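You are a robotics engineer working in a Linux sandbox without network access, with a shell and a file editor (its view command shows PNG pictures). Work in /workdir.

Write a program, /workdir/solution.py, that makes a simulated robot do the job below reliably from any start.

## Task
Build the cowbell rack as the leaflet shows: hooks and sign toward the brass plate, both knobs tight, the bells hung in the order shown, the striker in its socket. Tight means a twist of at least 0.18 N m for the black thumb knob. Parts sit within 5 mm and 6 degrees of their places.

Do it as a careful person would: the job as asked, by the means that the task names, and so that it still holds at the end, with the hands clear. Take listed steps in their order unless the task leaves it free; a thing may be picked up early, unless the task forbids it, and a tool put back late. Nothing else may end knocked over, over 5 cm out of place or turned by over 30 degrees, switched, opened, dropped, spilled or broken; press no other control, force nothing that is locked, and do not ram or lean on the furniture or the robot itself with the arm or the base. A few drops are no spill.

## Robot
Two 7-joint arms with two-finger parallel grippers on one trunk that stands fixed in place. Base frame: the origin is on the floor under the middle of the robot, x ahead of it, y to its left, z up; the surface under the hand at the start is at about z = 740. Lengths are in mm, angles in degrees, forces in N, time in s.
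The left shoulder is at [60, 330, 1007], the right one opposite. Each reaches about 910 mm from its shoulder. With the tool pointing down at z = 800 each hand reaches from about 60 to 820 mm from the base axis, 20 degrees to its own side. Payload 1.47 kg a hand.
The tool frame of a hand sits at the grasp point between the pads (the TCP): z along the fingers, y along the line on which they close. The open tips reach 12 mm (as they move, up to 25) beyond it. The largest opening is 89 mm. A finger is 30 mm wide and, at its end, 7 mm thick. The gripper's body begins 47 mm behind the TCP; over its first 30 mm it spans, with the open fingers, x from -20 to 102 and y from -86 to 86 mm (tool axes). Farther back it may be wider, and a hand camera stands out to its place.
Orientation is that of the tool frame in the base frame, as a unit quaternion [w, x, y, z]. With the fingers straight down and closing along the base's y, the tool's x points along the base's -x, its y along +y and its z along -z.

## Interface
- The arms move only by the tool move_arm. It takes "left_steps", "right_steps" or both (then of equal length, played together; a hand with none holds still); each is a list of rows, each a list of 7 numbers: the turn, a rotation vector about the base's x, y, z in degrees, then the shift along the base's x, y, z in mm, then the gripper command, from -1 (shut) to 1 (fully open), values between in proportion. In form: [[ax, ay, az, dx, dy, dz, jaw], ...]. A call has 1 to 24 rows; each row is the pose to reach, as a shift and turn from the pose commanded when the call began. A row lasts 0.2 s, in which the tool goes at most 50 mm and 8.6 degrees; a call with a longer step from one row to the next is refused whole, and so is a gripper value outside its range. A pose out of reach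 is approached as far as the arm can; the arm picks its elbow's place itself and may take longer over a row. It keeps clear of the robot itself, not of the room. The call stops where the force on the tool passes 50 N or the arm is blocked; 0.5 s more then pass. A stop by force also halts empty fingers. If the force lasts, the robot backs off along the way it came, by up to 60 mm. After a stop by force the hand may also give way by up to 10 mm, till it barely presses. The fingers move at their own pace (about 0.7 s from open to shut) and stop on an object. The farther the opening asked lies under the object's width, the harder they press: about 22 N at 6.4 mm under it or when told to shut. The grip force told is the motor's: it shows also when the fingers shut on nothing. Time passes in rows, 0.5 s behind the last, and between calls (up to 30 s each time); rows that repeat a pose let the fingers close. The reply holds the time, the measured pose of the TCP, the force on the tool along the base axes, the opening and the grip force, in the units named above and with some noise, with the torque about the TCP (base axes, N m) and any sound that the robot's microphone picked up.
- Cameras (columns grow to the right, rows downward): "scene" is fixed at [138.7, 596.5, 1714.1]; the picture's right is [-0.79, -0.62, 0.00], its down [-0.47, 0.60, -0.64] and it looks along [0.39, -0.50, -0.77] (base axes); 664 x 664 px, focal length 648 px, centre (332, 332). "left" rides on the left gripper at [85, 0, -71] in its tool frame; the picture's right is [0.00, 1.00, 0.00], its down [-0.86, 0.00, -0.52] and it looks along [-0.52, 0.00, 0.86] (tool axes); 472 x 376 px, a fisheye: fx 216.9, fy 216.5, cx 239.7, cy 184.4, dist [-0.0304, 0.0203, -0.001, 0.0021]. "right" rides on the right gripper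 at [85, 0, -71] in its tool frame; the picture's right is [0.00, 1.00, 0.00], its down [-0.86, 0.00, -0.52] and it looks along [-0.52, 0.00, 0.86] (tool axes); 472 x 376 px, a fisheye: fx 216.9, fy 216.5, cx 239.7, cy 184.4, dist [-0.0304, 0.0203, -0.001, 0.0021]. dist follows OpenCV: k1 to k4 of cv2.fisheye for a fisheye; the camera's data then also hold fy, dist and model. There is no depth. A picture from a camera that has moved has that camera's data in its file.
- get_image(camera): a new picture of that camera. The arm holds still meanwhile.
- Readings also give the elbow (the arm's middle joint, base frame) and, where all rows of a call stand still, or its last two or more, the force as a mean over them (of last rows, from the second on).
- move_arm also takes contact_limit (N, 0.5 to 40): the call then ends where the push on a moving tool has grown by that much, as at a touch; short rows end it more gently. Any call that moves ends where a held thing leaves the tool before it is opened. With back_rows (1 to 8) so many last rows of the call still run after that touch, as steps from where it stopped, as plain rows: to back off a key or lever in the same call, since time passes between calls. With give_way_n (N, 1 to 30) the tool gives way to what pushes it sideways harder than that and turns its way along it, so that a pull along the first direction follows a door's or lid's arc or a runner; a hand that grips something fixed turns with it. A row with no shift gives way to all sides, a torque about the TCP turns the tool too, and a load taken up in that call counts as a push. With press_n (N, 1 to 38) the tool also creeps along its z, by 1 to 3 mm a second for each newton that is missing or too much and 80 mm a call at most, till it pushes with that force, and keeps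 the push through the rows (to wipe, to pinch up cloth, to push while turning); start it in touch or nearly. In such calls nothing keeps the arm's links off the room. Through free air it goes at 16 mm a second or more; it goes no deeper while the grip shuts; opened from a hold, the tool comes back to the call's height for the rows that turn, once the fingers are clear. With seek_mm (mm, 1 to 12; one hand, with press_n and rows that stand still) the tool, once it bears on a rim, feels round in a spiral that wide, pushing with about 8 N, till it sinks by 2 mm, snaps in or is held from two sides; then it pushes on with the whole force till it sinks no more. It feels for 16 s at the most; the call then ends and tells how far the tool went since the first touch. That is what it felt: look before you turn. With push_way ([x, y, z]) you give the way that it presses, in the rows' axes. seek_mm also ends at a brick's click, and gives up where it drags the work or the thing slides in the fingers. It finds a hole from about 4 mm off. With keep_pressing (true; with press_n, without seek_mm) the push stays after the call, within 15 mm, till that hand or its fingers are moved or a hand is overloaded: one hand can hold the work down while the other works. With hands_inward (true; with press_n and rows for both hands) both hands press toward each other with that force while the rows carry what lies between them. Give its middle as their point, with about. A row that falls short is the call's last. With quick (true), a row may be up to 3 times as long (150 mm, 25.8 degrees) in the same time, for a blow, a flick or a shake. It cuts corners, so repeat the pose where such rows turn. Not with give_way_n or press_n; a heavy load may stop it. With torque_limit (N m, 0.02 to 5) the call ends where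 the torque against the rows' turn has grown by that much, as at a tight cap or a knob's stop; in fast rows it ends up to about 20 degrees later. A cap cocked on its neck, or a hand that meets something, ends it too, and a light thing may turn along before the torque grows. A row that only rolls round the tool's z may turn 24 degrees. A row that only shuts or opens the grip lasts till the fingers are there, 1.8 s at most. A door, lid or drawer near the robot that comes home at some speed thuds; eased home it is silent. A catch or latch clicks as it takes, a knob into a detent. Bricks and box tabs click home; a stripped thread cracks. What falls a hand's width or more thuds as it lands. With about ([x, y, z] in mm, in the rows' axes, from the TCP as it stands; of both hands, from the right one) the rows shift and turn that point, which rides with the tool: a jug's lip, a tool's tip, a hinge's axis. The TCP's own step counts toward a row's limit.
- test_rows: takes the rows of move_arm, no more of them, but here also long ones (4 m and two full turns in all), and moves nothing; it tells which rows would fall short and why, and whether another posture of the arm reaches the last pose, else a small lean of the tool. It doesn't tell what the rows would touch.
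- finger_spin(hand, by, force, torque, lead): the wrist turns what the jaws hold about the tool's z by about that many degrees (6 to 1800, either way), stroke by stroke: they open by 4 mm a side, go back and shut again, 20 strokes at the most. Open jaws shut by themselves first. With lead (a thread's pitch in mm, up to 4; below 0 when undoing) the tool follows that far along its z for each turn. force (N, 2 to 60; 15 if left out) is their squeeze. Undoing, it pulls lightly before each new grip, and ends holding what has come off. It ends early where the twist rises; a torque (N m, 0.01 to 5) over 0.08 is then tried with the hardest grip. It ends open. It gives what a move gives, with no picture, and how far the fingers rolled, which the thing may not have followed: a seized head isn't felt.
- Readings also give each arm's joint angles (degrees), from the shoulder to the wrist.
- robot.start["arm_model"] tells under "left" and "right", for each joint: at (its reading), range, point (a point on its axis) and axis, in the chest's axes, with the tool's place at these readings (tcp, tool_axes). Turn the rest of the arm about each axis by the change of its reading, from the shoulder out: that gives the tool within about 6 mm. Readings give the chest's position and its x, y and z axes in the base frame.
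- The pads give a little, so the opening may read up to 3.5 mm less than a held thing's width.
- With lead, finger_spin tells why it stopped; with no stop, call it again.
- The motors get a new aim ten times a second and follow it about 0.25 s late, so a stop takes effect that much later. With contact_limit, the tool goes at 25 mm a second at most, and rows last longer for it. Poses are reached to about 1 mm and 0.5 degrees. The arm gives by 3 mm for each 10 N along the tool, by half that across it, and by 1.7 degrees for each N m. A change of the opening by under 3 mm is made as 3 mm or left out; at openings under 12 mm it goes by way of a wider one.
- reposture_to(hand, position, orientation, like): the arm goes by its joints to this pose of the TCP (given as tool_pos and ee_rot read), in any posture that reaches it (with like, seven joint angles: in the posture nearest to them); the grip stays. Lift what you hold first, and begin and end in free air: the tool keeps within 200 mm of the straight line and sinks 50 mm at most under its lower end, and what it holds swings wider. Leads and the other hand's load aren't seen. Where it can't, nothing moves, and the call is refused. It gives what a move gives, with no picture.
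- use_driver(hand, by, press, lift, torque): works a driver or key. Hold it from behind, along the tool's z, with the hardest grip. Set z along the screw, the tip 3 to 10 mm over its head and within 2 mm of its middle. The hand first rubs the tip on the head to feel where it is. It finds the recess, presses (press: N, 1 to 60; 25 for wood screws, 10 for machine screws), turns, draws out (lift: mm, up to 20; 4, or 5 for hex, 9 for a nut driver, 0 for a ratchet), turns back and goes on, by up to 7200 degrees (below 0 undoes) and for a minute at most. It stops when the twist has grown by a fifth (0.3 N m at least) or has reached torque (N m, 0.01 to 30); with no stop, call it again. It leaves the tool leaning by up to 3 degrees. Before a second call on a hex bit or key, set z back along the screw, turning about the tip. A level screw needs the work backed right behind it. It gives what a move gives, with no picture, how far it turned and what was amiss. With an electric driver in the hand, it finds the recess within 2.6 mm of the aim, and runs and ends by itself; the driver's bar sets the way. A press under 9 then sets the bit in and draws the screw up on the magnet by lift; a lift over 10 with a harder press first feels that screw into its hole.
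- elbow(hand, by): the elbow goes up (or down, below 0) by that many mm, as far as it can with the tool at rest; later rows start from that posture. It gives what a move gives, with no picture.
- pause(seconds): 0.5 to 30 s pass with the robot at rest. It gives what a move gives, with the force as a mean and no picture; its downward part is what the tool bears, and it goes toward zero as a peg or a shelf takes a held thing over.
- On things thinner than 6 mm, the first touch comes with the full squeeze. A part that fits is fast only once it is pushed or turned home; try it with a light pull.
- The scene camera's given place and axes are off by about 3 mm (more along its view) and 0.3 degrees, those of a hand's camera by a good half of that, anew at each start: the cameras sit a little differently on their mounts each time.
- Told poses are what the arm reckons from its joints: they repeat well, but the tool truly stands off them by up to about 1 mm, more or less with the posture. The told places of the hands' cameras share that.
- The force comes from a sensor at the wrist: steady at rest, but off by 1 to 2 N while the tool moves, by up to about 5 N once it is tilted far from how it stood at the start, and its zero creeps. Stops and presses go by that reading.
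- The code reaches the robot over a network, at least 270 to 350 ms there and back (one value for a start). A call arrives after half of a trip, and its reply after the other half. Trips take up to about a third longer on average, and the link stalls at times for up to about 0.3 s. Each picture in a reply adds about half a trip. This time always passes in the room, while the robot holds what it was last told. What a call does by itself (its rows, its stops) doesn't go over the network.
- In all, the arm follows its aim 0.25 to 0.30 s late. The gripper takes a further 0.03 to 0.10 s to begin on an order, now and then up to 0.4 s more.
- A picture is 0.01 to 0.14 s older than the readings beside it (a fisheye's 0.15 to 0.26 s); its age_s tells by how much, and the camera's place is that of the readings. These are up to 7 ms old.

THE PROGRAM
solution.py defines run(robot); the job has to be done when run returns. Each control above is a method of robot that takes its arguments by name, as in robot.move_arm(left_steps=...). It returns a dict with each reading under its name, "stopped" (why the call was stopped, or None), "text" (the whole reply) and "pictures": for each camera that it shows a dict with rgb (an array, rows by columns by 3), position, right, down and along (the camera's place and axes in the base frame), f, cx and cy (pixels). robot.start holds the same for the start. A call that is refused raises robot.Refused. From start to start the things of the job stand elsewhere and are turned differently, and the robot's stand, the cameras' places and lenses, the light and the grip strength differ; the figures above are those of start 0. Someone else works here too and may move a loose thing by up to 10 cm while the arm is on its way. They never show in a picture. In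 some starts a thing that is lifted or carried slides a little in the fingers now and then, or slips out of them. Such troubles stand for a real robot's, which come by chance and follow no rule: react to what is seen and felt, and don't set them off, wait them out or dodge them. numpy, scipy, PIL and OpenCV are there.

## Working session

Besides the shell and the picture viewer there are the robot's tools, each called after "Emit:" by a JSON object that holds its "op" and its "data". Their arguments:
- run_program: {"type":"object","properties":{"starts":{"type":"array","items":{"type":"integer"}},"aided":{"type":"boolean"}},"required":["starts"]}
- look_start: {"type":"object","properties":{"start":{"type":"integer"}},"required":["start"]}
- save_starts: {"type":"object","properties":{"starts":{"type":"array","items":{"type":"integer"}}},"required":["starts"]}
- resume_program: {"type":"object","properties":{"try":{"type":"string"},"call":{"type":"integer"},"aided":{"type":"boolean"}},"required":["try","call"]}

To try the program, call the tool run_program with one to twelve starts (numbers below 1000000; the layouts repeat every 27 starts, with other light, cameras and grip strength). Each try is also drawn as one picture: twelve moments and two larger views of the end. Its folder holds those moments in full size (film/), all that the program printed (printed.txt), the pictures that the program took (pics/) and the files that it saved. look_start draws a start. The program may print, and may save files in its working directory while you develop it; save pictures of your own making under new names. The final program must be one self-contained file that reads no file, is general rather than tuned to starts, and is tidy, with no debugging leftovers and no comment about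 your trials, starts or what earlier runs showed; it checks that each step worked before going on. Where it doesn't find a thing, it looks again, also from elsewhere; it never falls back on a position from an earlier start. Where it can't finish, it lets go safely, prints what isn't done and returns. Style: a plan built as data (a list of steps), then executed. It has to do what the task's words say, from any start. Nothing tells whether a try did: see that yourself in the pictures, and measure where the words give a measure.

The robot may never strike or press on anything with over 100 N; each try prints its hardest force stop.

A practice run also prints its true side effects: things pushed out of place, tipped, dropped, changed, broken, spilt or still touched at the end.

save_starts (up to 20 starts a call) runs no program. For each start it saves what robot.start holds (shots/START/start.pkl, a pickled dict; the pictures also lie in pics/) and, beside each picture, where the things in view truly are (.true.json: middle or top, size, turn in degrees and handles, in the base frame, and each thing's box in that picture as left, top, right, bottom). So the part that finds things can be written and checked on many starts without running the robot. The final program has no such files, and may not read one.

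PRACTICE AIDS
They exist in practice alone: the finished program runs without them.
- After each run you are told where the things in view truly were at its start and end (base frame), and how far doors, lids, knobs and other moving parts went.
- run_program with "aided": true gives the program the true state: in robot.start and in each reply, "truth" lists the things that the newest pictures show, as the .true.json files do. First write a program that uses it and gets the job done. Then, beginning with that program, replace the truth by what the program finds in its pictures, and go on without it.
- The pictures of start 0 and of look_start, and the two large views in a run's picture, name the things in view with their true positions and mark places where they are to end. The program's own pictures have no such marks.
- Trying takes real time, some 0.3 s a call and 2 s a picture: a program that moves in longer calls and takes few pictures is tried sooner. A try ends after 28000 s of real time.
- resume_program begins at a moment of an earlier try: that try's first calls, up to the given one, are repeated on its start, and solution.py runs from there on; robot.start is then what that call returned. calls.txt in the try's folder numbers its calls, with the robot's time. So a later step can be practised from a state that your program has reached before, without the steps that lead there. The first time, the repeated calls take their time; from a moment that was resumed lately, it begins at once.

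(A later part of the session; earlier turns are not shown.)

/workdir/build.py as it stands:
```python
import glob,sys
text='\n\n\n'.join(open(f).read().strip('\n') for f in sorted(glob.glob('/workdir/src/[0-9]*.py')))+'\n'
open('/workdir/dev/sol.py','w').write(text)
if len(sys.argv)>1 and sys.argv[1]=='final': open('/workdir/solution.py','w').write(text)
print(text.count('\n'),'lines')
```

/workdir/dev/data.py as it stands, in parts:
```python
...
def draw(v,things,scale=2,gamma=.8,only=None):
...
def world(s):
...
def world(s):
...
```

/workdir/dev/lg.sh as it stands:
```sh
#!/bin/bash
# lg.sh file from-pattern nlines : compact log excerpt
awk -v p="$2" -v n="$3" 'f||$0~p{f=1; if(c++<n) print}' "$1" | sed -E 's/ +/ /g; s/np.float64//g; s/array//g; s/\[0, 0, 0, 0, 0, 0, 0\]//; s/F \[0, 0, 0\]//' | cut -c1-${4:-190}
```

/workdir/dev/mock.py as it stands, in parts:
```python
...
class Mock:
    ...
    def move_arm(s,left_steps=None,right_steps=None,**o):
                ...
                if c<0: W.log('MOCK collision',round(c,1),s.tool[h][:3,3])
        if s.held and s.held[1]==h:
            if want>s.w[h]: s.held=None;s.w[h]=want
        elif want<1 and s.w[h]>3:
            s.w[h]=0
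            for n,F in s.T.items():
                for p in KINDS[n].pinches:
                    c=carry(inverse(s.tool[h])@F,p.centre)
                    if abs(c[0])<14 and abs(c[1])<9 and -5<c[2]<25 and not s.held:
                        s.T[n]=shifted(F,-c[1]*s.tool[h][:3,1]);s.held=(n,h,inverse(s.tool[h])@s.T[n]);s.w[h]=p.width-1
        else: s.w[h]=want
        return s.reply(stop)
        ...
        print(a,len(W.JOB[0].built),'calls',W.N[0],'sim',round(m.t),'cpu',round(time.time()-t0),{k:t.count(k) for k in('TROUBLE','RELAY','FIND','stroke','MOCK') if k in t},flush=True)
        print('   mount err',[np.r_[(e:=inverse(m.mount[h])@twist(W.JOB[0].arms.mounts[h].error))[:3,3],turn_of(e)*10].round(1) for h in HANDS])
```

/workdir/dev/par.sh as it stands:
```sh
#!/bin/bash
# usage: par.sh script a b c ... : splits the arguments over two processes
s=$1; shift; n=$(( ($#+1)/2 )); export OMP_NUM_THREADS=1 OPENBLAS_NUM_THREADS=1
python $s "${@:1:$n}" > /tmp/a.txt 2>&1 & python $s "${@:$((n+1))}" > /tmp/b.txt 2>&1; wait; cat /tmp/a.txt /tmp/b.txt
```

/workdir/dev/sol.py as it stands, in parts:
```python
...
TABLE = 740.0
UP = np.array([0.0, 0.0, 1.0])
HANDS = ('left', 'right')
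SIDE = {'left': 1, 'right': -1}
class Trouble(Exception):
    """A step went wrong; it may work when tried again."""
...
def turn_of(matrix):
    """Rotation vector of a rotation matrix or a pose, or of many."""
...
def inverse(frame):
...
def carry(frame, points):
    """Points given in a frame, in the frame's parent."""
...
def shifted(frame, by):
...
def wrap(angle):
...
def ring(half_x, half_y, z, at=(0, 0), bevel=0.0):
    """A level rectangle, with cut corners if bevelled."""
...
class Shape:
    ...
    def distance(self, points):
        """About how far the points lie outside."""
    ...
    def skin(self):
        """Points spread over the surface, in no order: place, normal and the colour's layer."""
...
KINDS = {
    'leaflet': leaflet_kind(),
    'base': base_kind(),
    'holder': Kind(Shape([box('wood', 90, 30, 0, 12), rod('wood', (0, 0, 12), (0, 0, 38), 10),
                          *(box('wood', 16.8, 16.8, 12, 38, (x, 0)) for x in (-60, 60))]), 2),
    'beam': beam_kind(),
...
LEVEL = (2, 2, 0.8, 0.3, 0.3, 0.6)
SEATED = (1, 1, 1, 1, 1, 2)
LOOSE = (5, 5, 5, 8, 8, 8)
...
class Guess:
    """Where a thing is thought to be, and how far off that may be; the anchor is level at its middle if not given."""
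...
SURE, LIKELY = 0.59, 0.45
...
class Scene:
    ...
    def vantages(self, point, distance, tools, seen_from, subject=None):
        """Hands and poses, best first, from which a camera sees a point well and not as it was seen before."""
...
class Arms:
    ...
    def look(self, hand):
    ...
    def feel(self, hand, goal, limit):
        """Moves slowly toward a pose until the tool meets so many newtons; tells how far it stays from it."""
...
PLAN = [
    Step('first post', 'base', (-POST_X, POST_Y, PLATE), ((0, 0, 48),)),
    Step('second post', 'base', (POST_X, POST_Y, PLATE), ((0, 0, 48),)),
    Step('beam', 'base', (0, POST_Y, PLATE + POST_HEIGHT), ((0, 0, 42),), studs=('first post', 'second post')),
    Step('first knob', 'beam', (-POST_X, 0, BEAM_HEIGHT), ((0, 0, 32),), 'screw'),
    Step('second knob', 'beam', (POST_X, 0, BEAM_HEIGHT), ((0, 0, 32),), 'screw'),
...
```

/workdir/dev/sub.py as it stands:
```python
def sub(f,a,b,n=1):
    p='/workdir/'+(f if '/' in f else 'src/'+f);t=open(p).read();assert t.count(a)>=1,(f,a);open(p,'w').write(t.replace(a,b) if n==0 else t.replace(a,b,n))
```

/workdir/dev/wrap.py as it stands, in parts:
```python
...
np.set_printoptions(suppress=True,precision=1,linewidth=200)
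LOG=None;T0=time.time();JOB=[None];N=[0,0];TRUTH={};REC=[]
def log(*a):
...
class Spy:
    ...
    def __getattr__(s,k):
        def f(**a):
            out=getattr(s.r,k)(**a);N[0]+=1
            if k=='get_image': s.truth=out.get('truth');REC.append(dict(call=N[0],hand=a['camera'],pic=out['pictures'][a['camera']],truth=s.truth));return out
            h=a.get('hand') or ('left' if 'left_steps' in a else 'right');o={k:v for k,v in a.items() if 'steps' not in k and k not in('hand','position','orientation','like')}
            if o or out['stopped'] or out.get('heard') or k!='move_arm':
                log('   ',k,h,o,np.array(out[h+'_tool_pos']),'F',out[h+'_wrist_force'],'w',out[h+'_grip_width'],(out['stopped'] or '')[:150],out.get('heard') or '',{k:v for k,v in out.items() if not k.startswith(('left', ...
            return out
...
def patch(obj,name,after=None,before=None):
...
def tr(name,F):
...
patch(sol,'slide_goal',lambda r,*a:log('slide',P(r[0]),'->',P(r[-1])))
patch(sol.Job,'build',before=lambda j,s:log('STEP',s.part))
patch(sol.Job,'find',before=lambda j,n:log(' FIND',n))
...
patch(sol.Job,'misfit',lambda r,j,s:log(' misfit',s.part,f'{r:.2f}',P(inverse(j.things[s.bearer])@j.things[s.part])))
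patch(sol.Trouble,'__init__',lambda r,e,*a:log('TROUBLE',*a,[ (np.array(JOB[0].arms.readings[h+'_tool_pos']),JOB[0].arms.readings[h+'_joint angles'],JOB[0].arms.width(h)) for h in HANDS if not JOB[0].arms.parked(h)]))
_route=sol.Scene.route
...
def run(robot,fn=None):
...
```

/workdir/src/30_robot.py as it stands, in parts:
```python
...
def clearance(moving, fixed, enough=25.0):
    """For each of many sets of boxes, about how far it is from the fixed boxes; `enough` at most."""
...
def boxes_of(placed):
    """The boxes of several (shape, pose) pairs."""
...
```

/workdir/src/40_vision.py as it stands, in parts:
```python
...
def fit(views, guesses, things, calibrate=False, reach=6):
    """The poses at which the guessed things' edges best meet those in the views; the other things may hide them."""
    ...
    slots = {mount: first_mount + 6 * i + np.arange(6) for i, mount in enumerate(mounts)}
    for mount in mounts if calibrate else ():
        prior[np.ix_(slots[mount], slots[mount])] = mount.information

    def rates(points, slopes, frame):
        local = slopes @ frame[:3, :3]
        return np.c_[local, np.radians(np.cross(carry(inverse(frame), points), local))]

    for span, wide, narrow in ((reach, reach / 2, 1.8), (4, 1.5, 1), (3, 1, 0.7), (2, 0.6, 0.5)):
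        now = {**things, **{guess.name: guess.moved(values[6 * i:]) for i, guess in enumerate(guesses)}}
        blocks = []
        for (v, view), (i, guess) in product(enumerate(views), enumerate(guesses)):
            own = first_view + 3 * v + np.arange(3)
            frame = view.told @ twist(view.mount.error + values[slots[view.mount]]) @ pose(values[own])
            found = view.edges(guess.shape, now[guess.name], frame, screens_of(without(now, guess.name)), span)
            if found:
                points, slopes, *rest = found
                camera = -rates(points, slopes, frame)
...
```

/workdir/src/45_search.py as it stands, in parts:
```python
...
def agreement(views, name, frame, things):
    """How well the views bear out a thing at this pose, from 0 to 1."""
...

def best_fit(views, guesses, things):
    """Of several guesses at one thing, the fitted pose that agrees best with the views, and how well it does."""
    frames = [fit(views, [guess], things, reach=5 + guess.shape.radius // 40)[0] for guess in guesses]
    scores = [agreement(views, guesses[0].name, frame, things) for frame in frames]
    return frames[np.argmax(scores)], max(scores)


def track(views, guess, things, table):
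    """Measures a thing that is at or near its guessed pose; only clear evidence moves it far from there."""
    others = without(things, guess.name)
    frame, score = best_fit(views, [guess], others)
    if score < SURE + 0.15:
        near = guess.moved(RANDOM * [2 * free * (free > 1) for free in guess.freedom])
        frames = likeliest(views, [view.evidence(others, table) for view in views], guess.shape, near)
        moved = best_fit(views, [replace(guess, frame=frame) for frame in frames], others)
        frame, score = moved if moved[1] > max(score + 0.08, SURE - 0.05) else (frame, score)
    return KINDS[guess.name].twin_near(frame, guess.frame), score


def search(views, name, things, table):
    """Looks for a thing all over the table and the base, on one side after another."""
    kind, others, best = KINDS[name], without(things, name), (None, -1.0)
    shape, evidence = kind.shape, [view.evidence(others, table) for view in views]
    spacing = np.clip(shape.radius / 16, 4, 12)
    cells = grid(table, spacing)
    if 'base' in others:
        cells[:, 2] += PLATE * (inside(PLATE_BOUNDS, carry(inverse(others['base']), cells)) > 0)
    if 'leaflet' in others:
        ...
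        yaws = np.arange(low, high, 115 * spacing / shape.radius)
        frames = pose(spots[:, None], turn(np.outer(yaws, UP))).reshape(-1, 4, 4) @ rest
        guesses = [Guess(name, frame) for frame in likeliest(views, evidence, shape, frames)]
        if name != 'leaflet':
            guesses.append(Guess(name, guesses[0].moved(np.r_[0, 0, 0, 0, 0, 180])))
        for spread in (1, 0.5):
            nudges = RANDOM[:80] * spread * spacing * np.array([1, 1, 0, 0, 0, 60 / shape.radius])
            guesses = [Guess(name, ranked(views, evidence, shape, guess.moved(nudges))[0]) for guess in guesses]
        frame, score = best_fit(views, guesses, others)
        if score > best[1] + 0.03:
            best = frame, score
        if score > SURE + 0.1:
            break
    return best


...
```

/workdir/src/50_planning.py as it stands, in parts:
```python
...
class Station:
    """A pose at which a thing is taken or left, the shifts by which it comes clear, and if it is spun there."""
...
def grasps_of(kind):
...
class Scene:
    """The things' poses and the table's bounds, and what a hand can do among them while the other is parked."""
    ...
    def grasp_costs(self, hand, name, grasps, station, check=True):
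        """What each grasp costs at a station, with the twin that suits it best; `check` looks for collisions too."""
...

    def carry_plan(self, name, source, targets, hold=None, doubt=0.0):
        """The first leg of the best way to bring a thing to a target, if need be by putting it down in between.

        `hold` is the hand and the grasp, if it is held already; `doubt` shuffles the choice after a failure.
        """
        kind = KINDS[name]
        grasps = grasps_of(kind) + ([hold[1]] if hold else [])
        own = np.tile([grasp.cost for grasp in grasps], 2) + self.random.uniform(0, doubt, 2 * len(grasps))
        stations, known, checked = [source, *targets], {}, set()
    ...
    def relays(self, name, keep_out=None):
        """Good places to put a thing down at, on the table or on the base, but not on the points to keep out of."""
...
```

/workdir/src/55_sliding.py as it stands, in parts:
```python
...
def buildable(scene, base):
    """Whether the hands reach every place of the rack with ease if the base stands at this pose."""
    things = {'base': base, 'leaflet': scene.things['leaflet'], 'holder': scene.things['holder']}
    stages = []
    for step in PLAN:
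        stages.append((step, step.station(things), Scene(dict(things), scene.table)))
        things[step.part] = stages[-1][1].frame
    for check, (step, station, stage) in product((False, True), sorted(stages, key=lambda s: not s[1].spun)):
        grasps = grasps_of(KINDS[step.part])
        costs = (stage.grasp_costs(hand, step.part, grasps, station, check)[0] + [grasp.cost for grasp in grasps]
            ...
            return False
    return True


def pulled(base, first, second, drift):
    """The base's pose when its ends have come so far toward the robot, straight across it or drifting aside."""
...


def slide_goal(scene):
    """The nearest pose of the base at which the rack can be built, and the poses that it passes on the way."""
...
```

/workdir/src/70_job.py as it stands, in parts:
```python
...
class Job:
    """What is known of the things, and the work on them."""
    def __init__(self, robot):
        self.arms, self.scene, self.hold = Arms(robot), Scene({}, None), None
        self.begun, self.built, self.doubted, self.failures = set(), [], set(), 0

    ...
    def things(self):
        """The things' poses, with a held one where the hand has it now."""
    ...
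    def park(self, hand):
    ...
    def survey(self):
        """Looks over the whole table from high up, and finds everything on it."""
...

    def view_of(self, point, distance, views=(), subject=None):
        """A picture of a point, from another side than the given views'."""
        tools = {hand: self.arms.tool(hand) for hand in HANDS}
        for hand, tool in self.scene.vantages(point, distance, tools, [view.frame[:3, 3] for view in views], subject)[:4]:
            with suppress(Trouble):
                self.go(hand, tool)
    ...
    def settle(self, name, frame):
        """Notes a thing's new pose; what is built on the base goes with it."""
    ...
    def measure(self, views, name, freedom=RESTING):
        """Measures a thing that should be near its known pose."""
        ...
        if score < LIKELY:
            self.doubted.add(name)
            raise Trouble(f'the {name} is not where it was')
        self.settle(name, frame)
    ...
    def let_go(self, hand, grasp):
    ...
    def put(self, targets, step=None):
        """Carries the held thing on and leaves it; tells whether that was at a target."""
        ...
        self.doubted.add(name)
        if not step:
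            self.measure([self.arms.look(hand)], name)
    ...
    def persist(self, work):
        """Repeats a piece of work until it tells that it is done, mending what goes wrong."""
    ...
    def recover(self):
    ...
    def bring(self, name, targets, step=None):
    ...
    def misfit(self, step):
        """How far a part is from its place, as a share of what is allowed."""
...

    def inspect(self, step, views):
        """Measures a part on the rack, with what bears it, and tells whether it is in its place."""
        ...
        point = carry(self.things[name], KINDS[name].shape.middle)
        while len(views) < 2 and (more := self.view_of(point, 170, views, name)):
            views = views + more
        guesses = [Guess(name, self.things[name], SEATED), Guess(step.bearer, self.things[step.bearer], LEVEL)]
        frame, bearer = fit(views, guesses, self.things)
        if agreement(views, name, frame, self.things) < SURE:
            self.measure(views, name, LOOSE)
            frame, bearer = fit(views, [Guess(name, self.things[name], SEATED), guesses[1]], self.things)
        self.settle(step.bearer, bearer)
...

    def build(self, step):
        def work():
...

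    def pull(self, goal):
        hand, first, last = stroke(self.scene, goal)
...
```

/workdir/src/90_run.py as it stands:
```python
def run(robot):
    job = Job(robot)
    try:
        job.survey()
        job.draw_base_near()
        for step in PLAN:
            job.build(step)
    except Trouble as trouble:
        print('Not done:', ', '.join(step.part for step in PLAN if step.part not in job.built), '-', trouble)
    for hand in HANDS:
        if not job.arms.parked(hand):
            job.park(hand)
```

```bash
cd /workdir && dev/lg.sh mock/2/log.txt "STEP sign" 26; echo; dev/lg.sh mock/6/log.txt "STEP sign" 22;
```

```text
[154 29s] STEP sign
[154 31s] plan sign left pinch (0, 0, 34) from [689. 317. 792.5 1. -0. -0. ] to [647. 397. 792.5 60. 0. -0. ] RELAY
[159 32s] track sign 1 0.87 [688.8 317. 740. ] [-0. 0. 1.] moved [-0.2 0. -0. ] [0. 0. 0.] | truth d[0.2 0. 0. ] yaw 1 tilt 0
[160 32s] move_arm left {'contact_limit': 5} [688.8 317. 792.5]  w 30.0 
[163 32s] track sign 1 0.85 [688.7 317. 770. ] [0. 0.1 1. ] moved [-0. -0. -0.] [ 0. 0.1 -0. ] | truth d[0.2 0. 0. ] yaw 1 tilt 0
[163 34s] plan sign held left pinch (0, 0, 34) from [688.8 317. 822.5 1. -0. 0. ] to [647. 397. 792.5 60. 0.1 -0.1] RELAY
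[166 34s] track sign 1 0.84 [647. 397. 770.] [ 0. 0. 60.] moved [-0. -0. -0.] [ 0. 0. -0.] | truth d[0.1 0.2 0. ] yaw 60 tilt 0
[167 34s] move_arm left {'contact_limit': 3} [647. 397. 792.6]  w 11 the force on the tool changed 
[170 34s] track sign 1 0.86 [647. 396.9 740.1] [ 0. -0. 60.] moved [-0. -0.1 -0. ] [ 0. -0. 0.] | truth d[0.1 0.2 0. ] yaw 60 tilt 0
[170 34s] plan sign left pinch (0, 0, 34) from [642.4 388.9 790.1 60. 26. -15. ] to [678.4 -26.5 978.4 -81.1 -29.6 -4.6] 
[173 34s] track sign 1 0.88 [647.1 397.1 740.1] [ 0. -0. 60.1] moved [0.1 0.2 0. ] [-0. 0. 0.1] | truth d[0. 0. 0.] yaw 60 tilt 0
[174 34s] move_arm left {'contact_limit': 5} [642.5 389.1 790.1]  w 30.0 
[177 35s] track sign 1 0.87 [647.2 397.4 769.5] [ 0.3 -0.6 60. ] moved [ 0. 0.1 -0.6] [ 0.6 -0.3 -0.2] | truth d[ 0. -0. 0.6] yaw 60 tilt 0
[177 35s] plan sign held left pinch (0, 0, 34) from [642.5 389.1 820.1 60.1 26. -14.9] to [678.4 -26.7 979.1 -80.9 -29. -4.6] 
[181 35s] track sign 1 0.87 [717.5 -30.1 954.1] [ -0.4 -0.4 -81.2] moved [ 0.1 -0.1 -0.3] [-0.5 -0.1 -0.1] | truth d[-0.1 0.1 0.9] yaw -81 tilt 0
[181 35s] track beam 1 0.66 [680. -35.4 910.1] [ -0.1 0. -81.2] moved [ 0.2 0.3 -0.2] [-0. 0. -0.1] | truth d[-0.2 -0.2 0. ] yaw -81 tilt 0
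[184 35s] move_arm left {'contact_limit': 6} [678.6 -26.6 979.4]  w 11 the force on the tool changed 
[191 36s] track sign 2 0.60 [685.3 -36.1 926.6] [ 1.4 0.3 -81. ] moved [ 5. -1.2 -1.8] [ 1.2 -0.7 0.1] | truth d[-5.1 1.3 2.7] yaw -81 tilt 0
[191 36s] misfit sign 1.44 [ 1.6 5.4 16.1] [0.9 1.1 0. ]
[191 38s] plan sign left pinch (-30, 0, 34) from [678.8 1.6 977.2 -81.3 -28.5 -5.3] to [673.8 3.4 978.3 -81.1 -29.7 -4.6] 
[195 38s] track sign 1 0.62 [685.7 -36.1 926.4] [ 1.4 0.3 -81. ] moved [0.2 0. 0. ] [-0. 0. 0.1] | truth d[-5.4 1.3 2.8] yaw -81 tilt 0
[196 38s] move_arm left {'contact_limit': 5} [678.9 1.6 977.2]  w 30.0 
[200 38s] track sign 1 0.86 [722.9 -28. 954.7] [ 0.9 -0.3 -81.1] moved [-0.4 2.5 2.3] [-0.7 -0.1 -0.1] | truth d[-0.2 -0.4 0.6] yaw -81 tilt 0
[200 38s] plan sign held left pinch (-30, 0, 34) from [ 716.5 7.5 1003.1 -81.2 -28.5 -5.3] to [674.1 0.6 976.5 -81. -29. -4.6] 
[202 39s] track sign 1 0.87 [717.4 -29.3 954.6] [ -0.1 -0. -81.1] moved [0. 0.2 0.3] [-0. 0. -0.] | truth d[-0.2 -0.6 0.3] yaw -81 tilt 0
[202 39s] track beam 1 0.65 [680. -35.4 910.2] [ -0. -0.1 -81.2] moved [ 0.1 0.1 -0.1] [-0. -0.1 -0.1] | truth d[-0.1 -0.2 -0. ] yaw -81 tilt 0

[136 29s] STEP sign
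[136 29s] plan sign left pinch (0, 0, 34) from [585. 496. 784. -40. 0. 0.] to [610.3 128.8 972.9 -88. -0.3 0. ] 
[140 30s] track sign 1 0.88 [585. 495.8 740. ] [ 0. 0. -40.] moved [ 0. -0.1 0. ] [0. 0. 0.] | truth d[-0. 0.2 -0. ] yaw -40 tilt 0
[141 30s] move_arm left {'contact_limit': 5} [585. 495.8 784. ]  w 30.0 
[144 30s] track sign 1 0.86 [584.9 495.9 769.9] [ 0. -0. -40.] moved [-0.1 0. -0.1] [ 0. -0. 0.] | truth d[0. 0. 0.1] yaw -40 tilt 0
[144 30s] plan sign held left pinch (0, 0, 34) from [585. 495.8 814. -40. 0. 0. ] to [610.3 128.7 973. -88. -0.2 0. ] 
[147 30s] track sign 1 0.87 [648.3 130.1 954.9] [ -0.2 -0.2 -88. ] moved [-0. 0. -0.] [-0. -0. 0.] | truth d[0. 0. 0.1] yaw -88 tilt 0
[147 31s] track beam 1 0.67 [610.3 128.6 910.9] [ -0.1 -0.1 -88.1] moved [-0. 0.1 -0.1] [ 0.1 -0. -0.1] | truth d[0.1 0. 0.1] yaw -88 tilt 0
[149 31s] move_arm left {'contact_limit': 6} [610.3 128.7 972.2]  w 11 the force on the tool changed 
[156 31s] misfit sign 1.36 [ 0.7 2.3 21.4] [-0.4 -0.1 0.2]
[156 31s] plan sign left pinch (0, 0, 34) from [612.8 128.4 976. -87.9 -0.3 0.4] to [610.2 128.9 972.6 -88. -0.3 -0. ] 
[160 32s] track sign 1 0.59 [614. 127.9 932. ] [ -0.6 0. -88. ] moved [ 1.5 -0.2 -0. ] [-0. -0. -0.1] | truth d[-3.9 0.7 -3.8] yaw -88 tilt 0
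[162 32s] move_arm left {'contact_limit': 5} [614.3 128.2 976. ]  w 30.0 
[166 32s] track sign 1 0.84 [651.9 130. 954.1] [ -0.4 0. -88. ] moved [-0.1 0.6 -3.9] [ 0.1 -0.1 -0. ] | truth d[0.1 0.2 0.1] yaw -88 tilt 0
[166 32s] plan sign held left pinch (0, 0, 34) from [ 652.3 129.6 1002. -88. -0.3 0.4] to [610.3 128.3 976.5 -88. -0.3 0.1] 
[168 32s] track sign 1 0.87 [648.2 130.1 954.4] [ -0.2 -0.3 -88. ] moved [-0. 0. -0.2] [-0. -0.1 -0. ] | truth d[0.1 0.2 0.3] yaw -88 tilt 0
[168 32s] track beam 1 0.67 [610.3 128.6 910.8] [ -0.1 -0.2 -88.1] moved [ 0.1 -0. 0.2] [ 0.1 -0. -0. ] | truth d[0.1 0. 0.1] yaw -88 tilt 0
[171 32s] move_arm left {'contact_limit': 6} [610.4 128.2 975.9]  w 11 the force on the tool changed 
[178 33s] misfit sign 1.42 [ 0.6 2.4 21.6] [-0.6 0.1 0.2]
[178 33s] plan sign left pinch (0, 0, 34) from [612.9 128.5 976.1 -87.9 -0.3 0.5] to [610.1 129. 972.5 -88. -0.3 -0.1] 
[182 34s] track sign 1 0.59 [614. 128.1 932.1] [ -0.6 0.2 -88. ] moved [ 1.5 -0.2 -0. ] [-0. 0. -0.1] | truth d[-3.9 0.7 -4. ] yaw -88 tilt 0
[184 34s] move_arm left {'contact_limit': 5} [614.4 128.2 976.1]  w 30.0 
```

```bash
cd /workdir && python - <<'E'
import sys;sys.path.insert(0,'dev')
from sub import sub
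sub('40_vision.py','''    for span, wide, narrow in ((reach, reach / 2, 1.8), (4, 1.5, 1), (3, 1, 0.7), (2, 0.6, 0.5)):
''','''    for span, wide, narrow in ((reach, reach / 2, 1.8), (4, 1.5, 1), (3, 1, 0.7), (2, 0.6, 0.5))[2 * (reach < 4):]:
''')
sub('45_search.py','''def best_fit(views, guesses, things):''','''def best_fit(views, guesses, things, reach=5):''')
sub('45_search.py','''reach=5 + guess.shape.radius // 40)[0]''','''reach=reach + (reach > 3) * guess.shape.radius // 40)[0]''')
sub('45_search.py','''    frame, score = best_fit(views, [guess], others)
    if score''','''    still, drawn = best_fit(views, [guess], others, 3), best_fit(views, [guess], others)
    frame, score = drawn if drawn[1] > still[1] + 0.03 else still
    if score''')
sub('70_job.py','''fit(views, guesses, self.things)
        if agree''','''fit(views, guesses, self.things, reach=3)
        if agree''')
sub('70_job.py','''guesses[1]], self.things)''','''guesses[1]], self.things, reach=3)''')
sub('70_job.py','''        while len(views) < 2 and (more := self.view_of(point, 170, views, name)):
''','''        ends = [point + 100 * UP + side * 100 * self.things['base'][:3, 0] for side in (-1, 1)]
        while len(views) < 2 and (more := self.view_of(point, 170, views, name, ends)):
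''')
sub('70_job.py','''    def view_of(self, point, distance, views=(), subject=None):
        """A picture of a point, from another side than the given views'."""
        tools = {hand: self.arms.tool(hand) for hand in HANDS}
        for hand, tool in self.scene.vantages(point, distance, tools, [view.frame[:3, 3] for view in views], subject)[:4]:
''','''    def view_of(self, point, distance, views=(), subject=None, eyes=()):
        """A picture of a point, from another side than the given views and eyes."""
        tools, eyes = {hand: self.arms.tool(hand) for hand in HANDS}, [*eyes, *(view.frame[:3, 3] for view in views)]
        for hand, tool in self.scene.vantages(point, distance, tools, eyes, subject)[:4]:
''')
sub('dev/wrap.py',"patch(sol.Trouble,","""VIEWS=[None]
patch(sol,'fit',before=lambda v,*a,**k:VIEWS.__setitem__(0,v))
def inspected(r,j,s,v):
    n=s.part;log('  inspect',n,r,f'{agreement(VIEWS[0],n,j.things[n],j.things):.2f}',tr(n,j.things[n]))
    cv2.imwrite(f'i{N[0]:03d}_{n.replace(" ","_")}.jpg',np.hstack([draw(v,j.things,1.5,only=[n,s.bearer]) for v in VIEWS[0][-2:]])[...,::-1])
patch(sol.Job,'inspect',inspected)
patch(sol.Trouble,""")
E
python build.py; dev/par.sh dev/mock.py 2 7 3 6 | grep -v mount; grep -h -E "misfit|inspect" mock/{2,6}/log.txt | cut -c1-150 | head -50
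```

```text
1655 lines
Not done: sign, red bell, yellow bell, green bell, white bell, striker - the work makes no headway
2 5 calls 504 sim 1237 cpu 94 {'TROUBLE': 1, 'RELAY': 4}
Not done: white bell, striker - no hand can bring the white bell to its place
7 9 calls 317 sim 955 cpu 60 {'TROUBLE': 8, 'RELAY': 8, 'FIND': 1, 'stroke': 1}
3 11 calls 319 sim 981 cpu 56 {'RELAY': 2, 'FIND': 1, 'stroke': 1}
6 11 calls 291 sim 890 cpu 51 {}
[48 21s]  misfit first post 0.16 [-167.9   22.    19.6] [ -0.1  -0.3 -89.8]
[48 21s]   inspect first post True 0.83 | truth d[ 0.5  0.2 -0.1] yaw -81 tilt 0
[88 26s]  misfit second post 0.21 [167.7  22.1  19.7] [ -0.2   0.2 -91. ]
[88 26s]   inspect second post True 0.88 | truth d[ 0.   0.  -0.1] yaw -172 tilt 0
[109 28s]  misfit beam 0.15 [  0.   22.  170.4] [-0.   0.  -0.1]
[109 28s]   inspect beam True 0.79 | truth d[ 0.1 -0.  -0.2] yaw -81 tilt 0
[131 30s]  misfit first knob 0.06 [-167.9    0.2   18. ] [  -0.2    0.  -120. ]
[131 30s]   inspect first knob True 0.78 | truth d[ 0.1 -0.1  0.1] yaw -139 tilt 0
[154 32s]  misfit second knob 0.15 [168.    0.   17.6] [ -0.1  -0.1 -90.1]
[154 32s]   inspect second knob True 0.76 | truth d[-0.  0. -0.] yaw 24 tilt 0
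[190 39s]  misfit sign 1.49 [ 1.8  5.5 15.6] [0.9 0.6 0. ]
[190 39s]   inspect sign False 0.60 | truth d[-5.2  1.3  2.8] yaw -81 tilt 0
[211 43s]  misfit sign 1.43 [ 2.5  4.4 15.2] [-0.  -0.1  0. ]
[211 43s]   inspect sign False 0.59 | truth d[-4.9  1.3  2.8] yaw -81 tilt 0
[234 46s]  misfit sign 1.38 [ 1.9  4.6 15.7] [0.2 0.6 0. ]
[234 46s]   inspect sign False 0.60 | truth d[-4.8  1.1  2.6] yaw -81 tilt 0
[257 50s]  misfit sign 1.28 [ 1.5  4.4 16.3] [-0.1  1.1  0.1]
[257 50s]   inspect sign False 0.61 | truth d[-4.8  1.2  2.6] yaw -81 tilt 0
[279 54s]  misfit sign 1.27 [ 1.3  4.5 17.3] [0.1 2.  0.1]
[279 54s]   inspect sign False 0.60 | truth d[-4.9  1.3  2.7] yaw -81 tilt 0
[301 58s]  misfit sign 1.25 [ 1.1  4.6 17.7] [0.1 2.4 0.2]
[301 58s]   inspect sign False 0.60 | truth d[-4.9  1.3  2.7] yaw -81 tilt 0
[323 62s]  misfit sign 1.25 [ 1.1  4.5 17.6] [-0.   2.3  0.2]
[323 62s]   inspect sign False 0.60 | truth d[-4.8  1.3  2.7] yaw -81 tilt 0
[345 66s]  misfit sign 1.26 [ 1.2  4.6 17.5] [0.1 2.2 0.2]
[345 66s]   inspect sign False 0.60 | truth d[-4.9  1.4  2.7] yaw -81 tilt 0
[368 70s]  misfit sign 1.24 [ 1.1  4.5 17.4] [-0.   2.1  0.2]
[368 70s]   inspect sign False 0.60 | truth d[-4.9  1.3  2.7] yaw -81 tilt 0
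[391 74s]  misfit sign 1.25 [ 1.1  4.5 17.6] [0.1 2.2 0.2]
[391 74s]   inspect sign False 0.60 | truth d[-4.9  1.4  2.7] yaw -81 tilt 0
[414 78s]  misfit sign 1.25 [ 1.1  4.5 17.4] [0.  2.1 0.2]
[414 78s]   inspect sign False 0.60 | truth d[-4.9  1.4  2.7] yaw -81 tilt 0
[436 82s]  misfit sign 1.25 [ 1.2  4.6 17.5] [0.1 2.2 0.2]
[436 82s]   inspect sign False 0.60 | truth d[-4.9  1.4  2.7] yaw -81 tilt 0
[458 86s]  misfit sign 1.25 [ 1.1  4.5 17.5] [0.1 2.2 0.2]
[458 86s]   inspect sign False 0.60 | truth d[-4.9  1.4  2.7] yaw -81 tilt 0
[480 89s]  misfit sign 1.24 [ 1.1  4.5 17.6] [-0.   2.3  0.2]
[480 89s]   inspect sign False 0.60 | truth d[-4.9  1.4  2.7] yaw -81 tilt 0
[502 93s]  misfit sign 1.24 [ 1.1  4.5 17.4] [0.  2.1 0.1]
[502 93s]   inspect sign False 0.60 | truth d[-4.9  1.3  2.7] yaw -81 tilt 0
[48 23s]  misfit first post 0.17 [-167.9   22.4   19.6] [-0.1  0.1 90.1]
[48 23s]   inspect first post True 0.83 | truth d[ 0.  -0.   0.2] yaw -88 tilt 0
[72 25s]  misfit second post 0.16 [168.1  22.7  19.7] [-0.2  0.  90.1]
[72 25s]   inspect second post True 0.82 | truth d[ 0.2  0.1 -0. ] yaw -88 tilt 0
[91 27s]  misfit beam 0.32 [  0.3  23.7 170.8] [-0.2 -0.2 -0. ]
[91 27s]   inspect beam True 0.67 | truth d[-0.   0.1  0. ] yaw -88 tilt 0
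[112 30s]  misfit first knob 0.09 [-168.     0.3   17.8] [-0.2  0.1 89.9]
[112 30s]   inspect first knob True 0.76 | truth d[-0.   0.   0.3] yaw -179 tilt 0
[133 33s]  misfit second knob 0.64 [168.2   0.1  16.4] [ 0.  -0.3 60.1]
[133 33s]   inspect second knob True 0.75 | truth d[0.  0.  0.1] yaw -17 tilt 0
```

```bash
cd /workdir && dev/lg.sh mock/7/log.txt "STEP white" 6; python dev/mont.py v/m.png 1 1 mock/2/i190_sign.jpg; cat dev/t_reach.py; python - <<'E'
import sys;sys.path.insert(0,'/workdir/dev')
from data import *
T,tb=world(7)
for k,v in T.items(): print(k,v[:3,3],turn_of(v)[2].round())
E
```

```text
[315 56s] STEP white bell
[315 56s] TROUBLE no hand can bring the white bell to its place [(([ 572.5, -174.4, 1001.6]), , (88.9))]
[315 57s] TROUBLE no hand can bring the white bell to its place [(([ 572.5, -174.4, 1001.6]), , (88.9))]
[315 57s] TROUBLE no hand can bring the white bell to its place [(([ 572.5, -174.4, 1001.6]), , (88.9))]
[315 58s] TROUBLE no hand can bring the white bell to its place [(([ 572.5, -174.4, 1001.6]), , (88.9))]
[315 58s] TROUBLE no hand can bring the white bell to its place [(([ 572.5, -174.4, 1001.6]), , (88.9))]
from data import *
import time
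for s in map(int,sys.argv[1:]):
    T,tb=world(s);th={k:T[k] for k in('leaflet','holder','base')};sc=Scene(th,tb);line=[];t0=time.time()
    for st in PLAN:
        S=st.station(th);G=grasps_of(KINDS[st.part]);own=np.array([g.cost for g in G])
        line.append('%s/%s'%tuple('%.0f'%(sc.grasp_costs(h,st.part,G,S)[0]+own).min() for h in HANDS));th[st.part]=S.frame
    print(s,T['base'][:2,3],round(turn_of(T['base'])[2]),' '.join(line).replace('inf','-'),round(time.time()-t0,1))
base [ 649. -126.  740.] -89.0
first post [605. 218. 752.] -105.0
second post [721. 188. 752.] -105.0
beam [514.34 -17.62 740.  ] -97.0
sign [637. 401. 740.] 19.0
red bell [ 613. -383.  740.] -65.0
yellow bell [ 578. -492.  740.] -144.0
green bell [ 537. -269.  740.] 120.0
white bell [ 828. -165.  740.] 176.0
striker [663. 203. 752.] -105.0
first knob [653. 333. 740.] -105.0
second knob [511. 219. 740.] -64.0
holder [663. 203. 740.] -15.0
leaflet [914.59  84.03 739.72] -93.0
```

View /workdir/v/m.png

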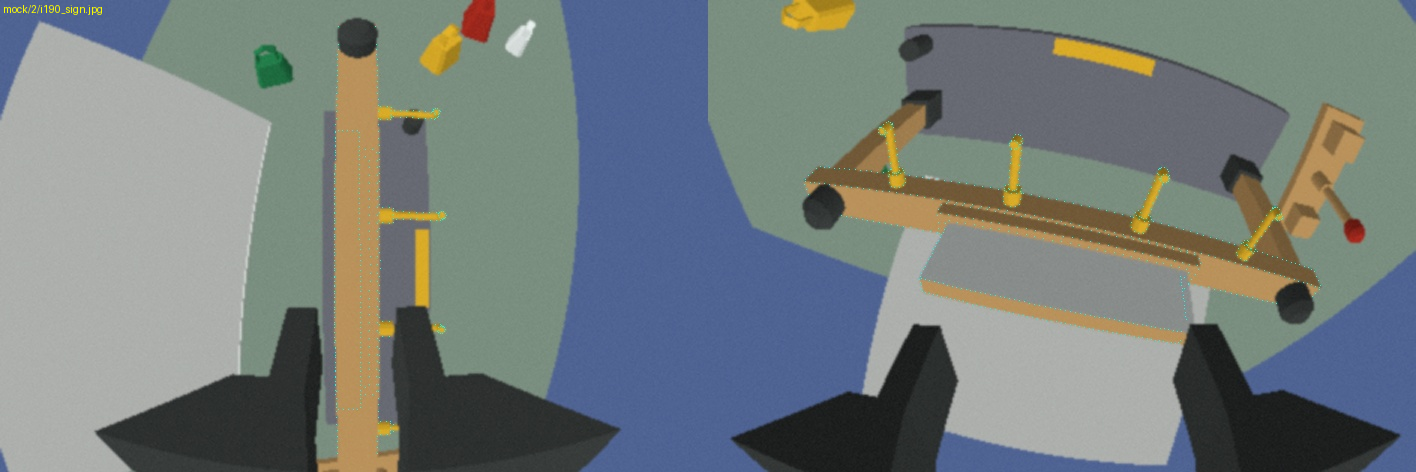

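```bash
cd /workdir && python - <<'E'
import sys;sys.path.insert(0,'dev')
from sub import sub
sub('50_planning.py','''    def carry_plan(self''','''    def efforts(self, name, station, check=True):
        """What it costs each hand, the nearer one first, to hold a thing at a station in the best way."""
        grasps = grasps_of(KINDS[name])
        for hand in sorted(HANDS, key=lambda hand: -SIDE[hand] * station.frame[1, 3]):
            yield np.min(self.grasp_costs(hand, name, grasps, station, check)[0] + [grasp.cost for grasp in grasps])

    def stages(self):
        """Each step with its station, and the scene as it will be when the step begins."""
        things = dict(self.things)
        for step in PLAN:
            station = step.station(things)
            yield step, station, Scene(dict(things), self.table)
            things[step.part] = station.frame

    def carry_plan(self''')
t=open('src/55_sliding.py').read()
a=t.index("    things = {'base': base");b=t.index("def pulled")
t=t[:a]+'''    bare = Scene({'base': base, 'leaflet': scene.things['leaflet'], 'holder': scene.things['holder']}, scene.table)
    stages = sorted(bare.stages(), key=lambda stage: not stage[1].spun)
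    return all(any(effort < 125 for effort in stage.efforts(step.part, station, check))
               for check in (False, True) for step, station, stage in stages)


def hemmed_in(scene):
    """The loose parts that the rack would make hard to get at."""
    for step, _, stage in scene.stages():
        source = Station(scene.things[step.part], 45 * UP[None])
        if min(stage.efforts(step.part, source)) > max(min(scene.efforts(step.part, source)) + 30, 130):
            yield step.part


'''+t[b:]
open('src/55_sliding.py','w').write(t)
t=open('src/70_job.py').read()
a=t.index("    def build(self, step)");b=t.index("    def pull(self")
t=t[:a]+'''    def build(self, step, views=()):
        """Puts a part in its place, unless the views show that it is there."""
        views = list(views)

        def work():
            if step.part in self.begun and not self.hold and self.misfit(step) < 4:
                seen, views[:] = views[:], []
                if self.inspect(step, seen):
                    return True
            self.begun.add(step.part)
            self.built.discard(step.part)
            views.clear()
            if self.bring(step.part, [step.station(self.things)], step):
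                views.append(self.arms.look(min(HANDS, key=self.arms.parked)))

        self.persist(work)
        self.built.add(step.part)

    def review(self):
        """Looks the finished rack over, and mends what has been upset."""
        views = []
        for x in (-70, 70):
            views += self.view_of(carry(self.things['base'], (x, -15, 140)), 260, views, eyes=self.rack_ends())
        with suppress(Trouble):
            self.measure(views, 'base')
        for step in PLAN:
            if not self.bears_out(step, views):
                self.build(step)

    def move_aside(self, name, keep_out):
        targets = self.scene.relays(name, keep_out)
        if not targets:
            raise Trouble(f'there is no room for the {name}')
        while not self.bring(name, targets):
            pass

    def draw_base_near(self):
        """Slides the base toward the robot if the hands cannot reach all of the rack, and makes room for that."""
        self.persist(lambda: True)
        if buildable(self.scene, self.things['base']):
            return
        way, shape = slide_goal(self.scene), KINDS['base'].shape
        swept = np.vstack([carry(frame, ring(210, 77, 50)) for frame in way])
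        boxes = (way[:, None] @ shape.boxes[0], shape.boxes[1])

        def work():
            for name in [self.hold.name] if self.hold else (step.part for step in PLAN):
                if self.hold or clearance(boxes, boxes_of([(KINDS[name].shape, self.things[name])])).min() < 10:
                    return self.move_aside(name, swept)
            return buildable(self.scene, self.things['base']) or self.pull(way[-1])

        self.persist(work)

    def fetch_early(self):
        """Moves the parts that the rack would shut in to where they stay within reach."""
        around = carry(self.things['base'], ring(230, 130, 50))
        for name in list(hemmed_in(self.scene)):
            self.persist(lambda: self.move_aside(name, np.vstack([around, around + (500, 0, 0)])) or True)

    def withdraw(self):
        """Puts down what is still held, and takes the hands out of the way."""
        with suppress(Trouble):
            if self.hold:
                self.put(self.scene.relays(self.hold.name))
        with suppress(Trouble):
            self.recover()
            if self.hold:
                tool = self.arms.tool(self.hold.hand)
                self.arms.feel(self.hold.hand, shifted(tool, (TABLE - tool[2, 3]) * UP), 3)
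                self.let_go(self.hold.hand, self.hold.grasp)
        for hand in HANDS:
            with suppress(Trouble):
                self.park(hand)

'''+t[b:]
open('src/70_job.py','w').write(t)
sub('70_job.py','set(), [], set(), 0','set(), set(), set(), 0')
t=open('src/70_job.py').read()
a=t.index("    def inspect(self");b=t.index("    def build(self")
t=t[:a]+'''    def rack_ends(self):
        """Places from which the rack shows end on."""
        return carry(self.things['base'], [(-250, 0, 350), (250, 0, 350)])

    def bears_out(self, step, views):
        """Whether the views show a part in its place; if so, it is measured together with what bears it."""
        guesses = [Guess(step.part, self.things[step.part], SEATED), Guess(step.bearer, self.things[step.bearer], LEVEL)]
        frame, bearer = fit(views, guesses, self.things, reach=3)
        if agreement(views, step.part, frame, self.things) < SURE - 0.05:
            return False
        self.settle(step.bearer, bearer)
        self.settle(step.part, frame)
        return self.misfit(step) < 1

    def inspect(self, step, views):
        """Tells whether a part is in its place, from as many sides as it takes."""
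        point = carry(self.things[step.part], KINDS[step.part].shape.middle)
        for _ in range(2):
            views = views + self.view_of(point, 170, views, step.part, self.rack_ends())
            if len(views) > 1 and self.bears_out(step, views[-2:]):
                return True
        self.measure(views, step.part, LOOSE)
        return self.misfit(step) < 1

'''+t[b:]
open('src/70_job.py','w').write(t)
open('src/90_run.py','w').write('''def run(robot):
    job = Job(robot)
    try:
        job.survey()
        job.draw_base_near()
        job.fetch_early()
        for step in PLAN:
            job.build(step)
        job.review()
    except Trouble as trouble:
        print('Not done:', ', '.join(step.part for step in PLAN if step.part not in job.built), '-', trouble)
    job.withdraw()
''')
sub('dev/wrap.py',"patch(sol.Job,'build',before=lambda j,s:log('STEP',s.part))","patch(sol.Job,'build',before=lambda j,s:log('STEP',s.part));patch(sol.Job,'review',before=lambda j:log('STEP review'));patch(sol.Job,'move_aside',before=lambda j,n,k:log('ASIDE',n))")
sub('dev/wrap.py',"def inspected(r,j,s,v):\n    n=s.part;","def inspected(r,j,s,v):\n    n=s.part;VIEWS[0]=v;")
sub('dev/wrap.py',"patch(sol.Job,'inspect',inspected)","patch(sol.Job,'bears_out',inspected)")
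sub('dev/wrap.py',"            out=getattr(s.r,k)(**a);","            if N[0]>CAP: raise RuntimeError('cap')\n            out=getattr(s.r,k)(**a);")
sub('dev/wrap.py',"LOG=None;T0","CAP=650;LOG=None;T0")
sub('dev/mock.py',"'MOCK')","'MOCK','ASIDE')")
sub('dev/mock.py',"        print('   mount err'","        if 0: print('   mount err'")
E
python build.py; dev/par.sh dev/mock.py 2 7 0 4
```

```text
1716 lines
Not done: sign, red bell, yellow bell, green bell, white bell, striker - no hand can bring the sign to its place
2 5 calls 237 sim 803 cpu 68 {'TROUBLE': 8, 'RELAY': 4, 'FIND': 6}
Not done: first post, second post, beam, first knob, second knob, sign, red bell, yellow bell, green bell, white bell, striker - the fingers missed the white bell
7 0 calls 156 sim 356 cpu 40 {'TROUBLE': 8, 'FIND': 8, 'stroke': 1, 'ASIDE': 8}
0 11 calls 424 sim 1246 cpu 69 {'RELAY': 3, 'FIND': 12, 'stroke': 1}
4 11 calls 527 sim 1417 cpu 86 {'RELAY': 9, 'FIND': 14, 'stroke': 3, 'MOCK': 3, 'ASIDE': 2}
```

```bash
cd /workdir && dev/lg.sh mock/7/log.txt "ASIDE" 8; echo; dev/lg.sh mock/2/log.txt "STEP sign" 80 | tail -n +17 | head -24;echo;  dev/lg.sh mock/0/log.txt "STEP first post" 14; grep -B3 MOCK mock/4/log.txt | cut -c1-180
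```

```text
[42 24s] ASIDE white bell
[42 24s] plan white bell right pinch (0, 0, 22.200000000000003) from [ 822. -164.4 779.6 -3.1 -1.1 -20. ] to [ 677. -476.7 779.6 -90. -20. 0. ] 
[48 25s] track white bell 1 0.66 [ 827.9 -164.9 740. ] [ -0. 0. 176.4] moved [-0.4 -0.2 -0. ] [ 0. -0. -0.6] | truth d[ 0.1 -0.1 0. ] yaw 176 tilt 0
[50 25s] move_arm right {'contact_limit': 5} [ 821.6 -164.5 779.6]  w 46.99999999999999 
[53 25s] TROUBLE the fingers missed the white bell [(([ 801.3, -163.3, 835.4]), , (46.99999999999999))]
[53 25s] FIND white bell
[59 26s] search white bell 2 0.73 [ 828.2 -164.9 740. ] [-0. 0. -5.4] | truth d[-0.2 -0. 0. ] yaw 176 tilt 0
[59 26s] ASIDE white bell

[217 46s] track beam 1 0.66 [679.8 -35.5 910.1] [ -0.1 -0. -81.3] moved [ 0.2 0.2 -0.2] [-0.1 0.1 -0.1] | truth d[-0.2 -0.2 0. ] yaw -81 tilt 0
[220 46s] move_arm left {'contact_limit': 6} [678.3 -26.5 979. ]  w 11 the force on the tool changed 
[223 46s] FIND sign
[230 47s] track sign 2 0.48 [679.2 -35.6 928.1] [ -0. -0. -81.4] moved [-0.6 -0.1 0. ] [ 0. 0. -0.1] | truth d[0.5 0.2 0.8] yaw -81 tilt 0
[230 49s] search sign 2 0.42 [609.8 214.5 740. ] [ -0. 0. -156.5] | truth d[ 69.9 -249.9 188.9] yaw -81 tilt 0
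[235 50s] track sign 4 0.50 [679.7 -35.7 928.1] [ -0. -0. -81.4] moved [-0.1 -0.2 0. ] [ 0. 0. -0.1] | truth d[-0. 0.3 0.8] yaw -81 tilt 0
[235 52s] search sign 4 0.81 [634.5 215.8 746. ] [ 18.6 -117.6 -117.6] | truth d[ 52.9 -275. 207.9] yaw -81 tilt 0
[235 52s] misfit sign 87.09 [-255.4 -6.6 -163.9] [ 73.4 -62.4 -62.5]
[235 54s] TROUBLE no hand can bring the sign to its place [(([ 658. , -47.4, 1052.6]), , (88.9))]
[235 54s] misfit sign 87.09 [-255.4 -6.6 -163.9] [ 73.4 -62.4 -62.5]
[235 56s] TROUBLE no hand can bring the sign to its place [(([ 658. , -47.4, 1052.6]), , (88.9))]
[235 56s] misfit sign 87.09 [-255.4 -6.6 -163.9] [ 73.4 -62.4 -62.5]
[235 58s] TROUBLE no hand can bring the sign to its place [(([ 658. , -47.4, 1052.6]), , (88.9))]
[235 58s] misfit sign 87.09 [-255.4 -6.6 -163.9] [ 73.4 -62.4 -62.5]
[235 60s] TROUBLE no hand can bring the sign to its place [(([ 658. , -47.4, 1052.6]), , (88.9))]
[235 60s] misfit sign 87.09 [-255.4 -6.6 -163.9] [ 73.4 -62.4 -62.5]
[235 62s] TROUBLE no hand can bring the sign to its place [(([ 658. , -47.4, 1052.6]), , (88.9))]
[235 62s] misfit sign 87.09 [-255.4 -6.6 -163.9] [ 73.4 -62.4 -62.5]
[235 64s] TROUBLE no hand can bring the sign to its place [(([ 658. , -47.4, 1052.6]), , (88.9))]
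[235 64s] misfit sign 87.09 [-255.4 -6.6 -163.9] [ 73.4 -62.4 -62.5]
[235 66s] TROUBLE no hand can bring the sign to its place [(([ 658. , -47.4, 1052.6]), , (88.9))]
[235 66s] misfit sign 87.09 [-255.4 -6.6 -163.9] [ 73.4 -62.4 -62.5]
[235 68s] TROUBLE no hand can bring the sign to its place [(([ 658. , -47.4, 1052.6]), , (88.9))]
[237 68s] END {'second knob', 'second post', 'first post', 'beam', 'first knob'} t 803

[43 23s] STEP first post
[43 23s] plan first post left pinch (0, 0, 128) from [711.7 338.9 890. 14.3 0. 0. ] to [657.7 182.6 898. 4.5 0. 0. ] 
[48 24s] track first post 1 0.53 [711.6 338.9 752. ] [ 0. 0. 13.9] moved [-0.1 -0. -0. ] [-0. 0. -0.4] | truth d[ 0.4 0.1 -0. ] yaw -76 tilt 0
[50 24s] move_arm left {'contact_limit': 5} [711.6 338.9 890. ]  w 40.0 
[53 24s] track first post 1 0.53 [712.2 339.1 797.2] [ 0. -0.1 13.9] moved [0.5 0.1 0.2] [ 0.1 -0.1 0. ] | truth d[-0.1 -0. -0.2] yaw -76 tilt 0
[53 24s] plan first post held left pinch (0, 0, 128) from [711.6 338.9 935. 13.9 0. 0. ] to [657.2 182.6 897.8 4.5 -0. 0.1] 
[56 24s] track first post 1 0.87 [657.6 182.6 808. ] [-0. 0. 4.5] moved [-0. -0. 0.] [-0. 0. 0.] | truth d[-0.1 0. -0.2] yaw -85 tilt 0
[56 24s] track base 1 0.73 [648.6 13.2 739.9] [ 0.1 -0.2 -85.4] moved [-0.2 -0.1 -0.1] [-0. -0.2 0.1] | truth d[0.2 0.1 0.1] yaw -85 tilt 0
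[58 24s] move_arm left {'contact_limit': 6} [656.5 182.6 897.6]  w 21 the force on the tool changed 
[61 25s] FIND first post
[68 25s] track first post 2 0.75 [657.3 182.5 759.8] [ 0.1 -0.2 -84.7] moved [-0. 0. 0.] [0. 0. 0.7] | truth d[-0. -0. -0.2] yaw -85 tilt 0
[68 26s] track first post 2 0.18 [715.1 343.1 752. ] [ -0. 0. -165.4] moved [4. 3.8 0. ] [-0. -0. 0.7] | truth d[-120.1 -33.1 -0. ] yaw -76 tilt 0
[68 26s] misfit first post 0.13 [-168. 22.3 20. ] [-0. 0. 0.7]
[71 26s] misfit first post 0.50 [-167.2 19.6 19.6] [-0.6 -0.3 1.8]
[63 24s]   track base 1 0.69 [ 728.9 -169.1  740. ] [ -0.   0. -96.] moved [-0.1 -0.2  0. ] [ 0. -0.  0.] | truth d[0.  0.1 0. ] yaw -96 tilt 0
[64 24s]     move_arm right {'contact_limit': 5} [802.9 -10.7 795.6] F [0, 0, 0] w 0.0   
[65 24s]     move_arm right {'contact_limit': 25} [708.   -5.5 795.6] F [0, 0, 0] w 0.0   
[65 24s] MOCK collision -2.1 [713.   -5.7 795.6]
[65 24s] MOCK collision -2.1 [713.   -5.7 795.6]
[65 24s] MOCK collision -2.1 [713.   -5.7 795.6]
```

```bash
cd /workdir && python - <<'E'
import sys;sys.path.insert(0,'dev')
from sub import sub
sub('70_job.py','''        self.doubted.add(name)
        if not step:''','''        if not step:''')
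sub('45_search.py','''        frame, score = best_fit(views, guesses, others)
        if score > best[1] + 0.03:
''','''        guesses = [guess for guess in guesses if sunk(name, guess.frame, others) < 0.2] or guesses[:1]
        frame, score = best_fit(views, guesses, others)
        score *= np.clip(1.5 - 5 * sunk(name, frame, others), 0.1, 1)
        if score > best[1] + 0.03:
''')
sub('45_search.py','''def search(views''','''def sunk(name, frame, things):
    """The share of a thing at this pose that would be inside the others."""
    points = carry(frame, KINDS[name].shape.skin[0])
    return sum(np.mean(KINDS[other].shape.distance(carry(inverse(at), points)) < -1) for other, at in things.items())


def search(views''')
sub('dev/mock.py',"and not s.held:\n","and not s.held and abs(F[:3,p.axis]@s.tool[h][:3,1])>.9:\n")
E
python build.py; dev/par.sh dev/mock.py 2 7; cat solution.py
```

```text
1723 lines
Not done: first post, second post, beam, first knob, second knob, sign, red bell, yellow bell, green bell, white bell, striker - the fingers missed the first post
2 0 calls 153 sim 333 cpu 31 {'TROUBLE': 8, 'FIND': 7, 'MOCK': 24}
Not done: first post, second post, beam, first knob, second knob, sign, red bell, yellow bell, green bell, white bell, striker - the fingers missed the first post
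7 0 calls 190 sim 410 cpu 35 {'TROUBLE': 8, 'FIND': 8, 'stroke': 1, 'MOCK': 24, 'ASIDE': 1}
import sys; sys.path.insert(0,'/workdir/dev')
from wrap import run
```

```bash
cd /workdir && sed -i 's/and abs(F\[:3,p.axis\]@s.tool\[h\]\[:3,1\])>.9:/and (KINDS[n].folds>2 or abs(F[:3,p.axis]@s.tool[h][:3,1])>.9):/' dev/mock.py && dev/par.sh dev/mock.py 2 7
```

```text
2 11 calls 346 sim 1037 cpu 60 {'RELAY': 6}
Not done: striker - the striker does not go into its place
7 10 calls 434 sim 1177 cpu 81 {'TROUBLE': 9, 'RELAY': 9, 'FIND': 1, 'stroke': 1, 'ASIDE': 1}
```

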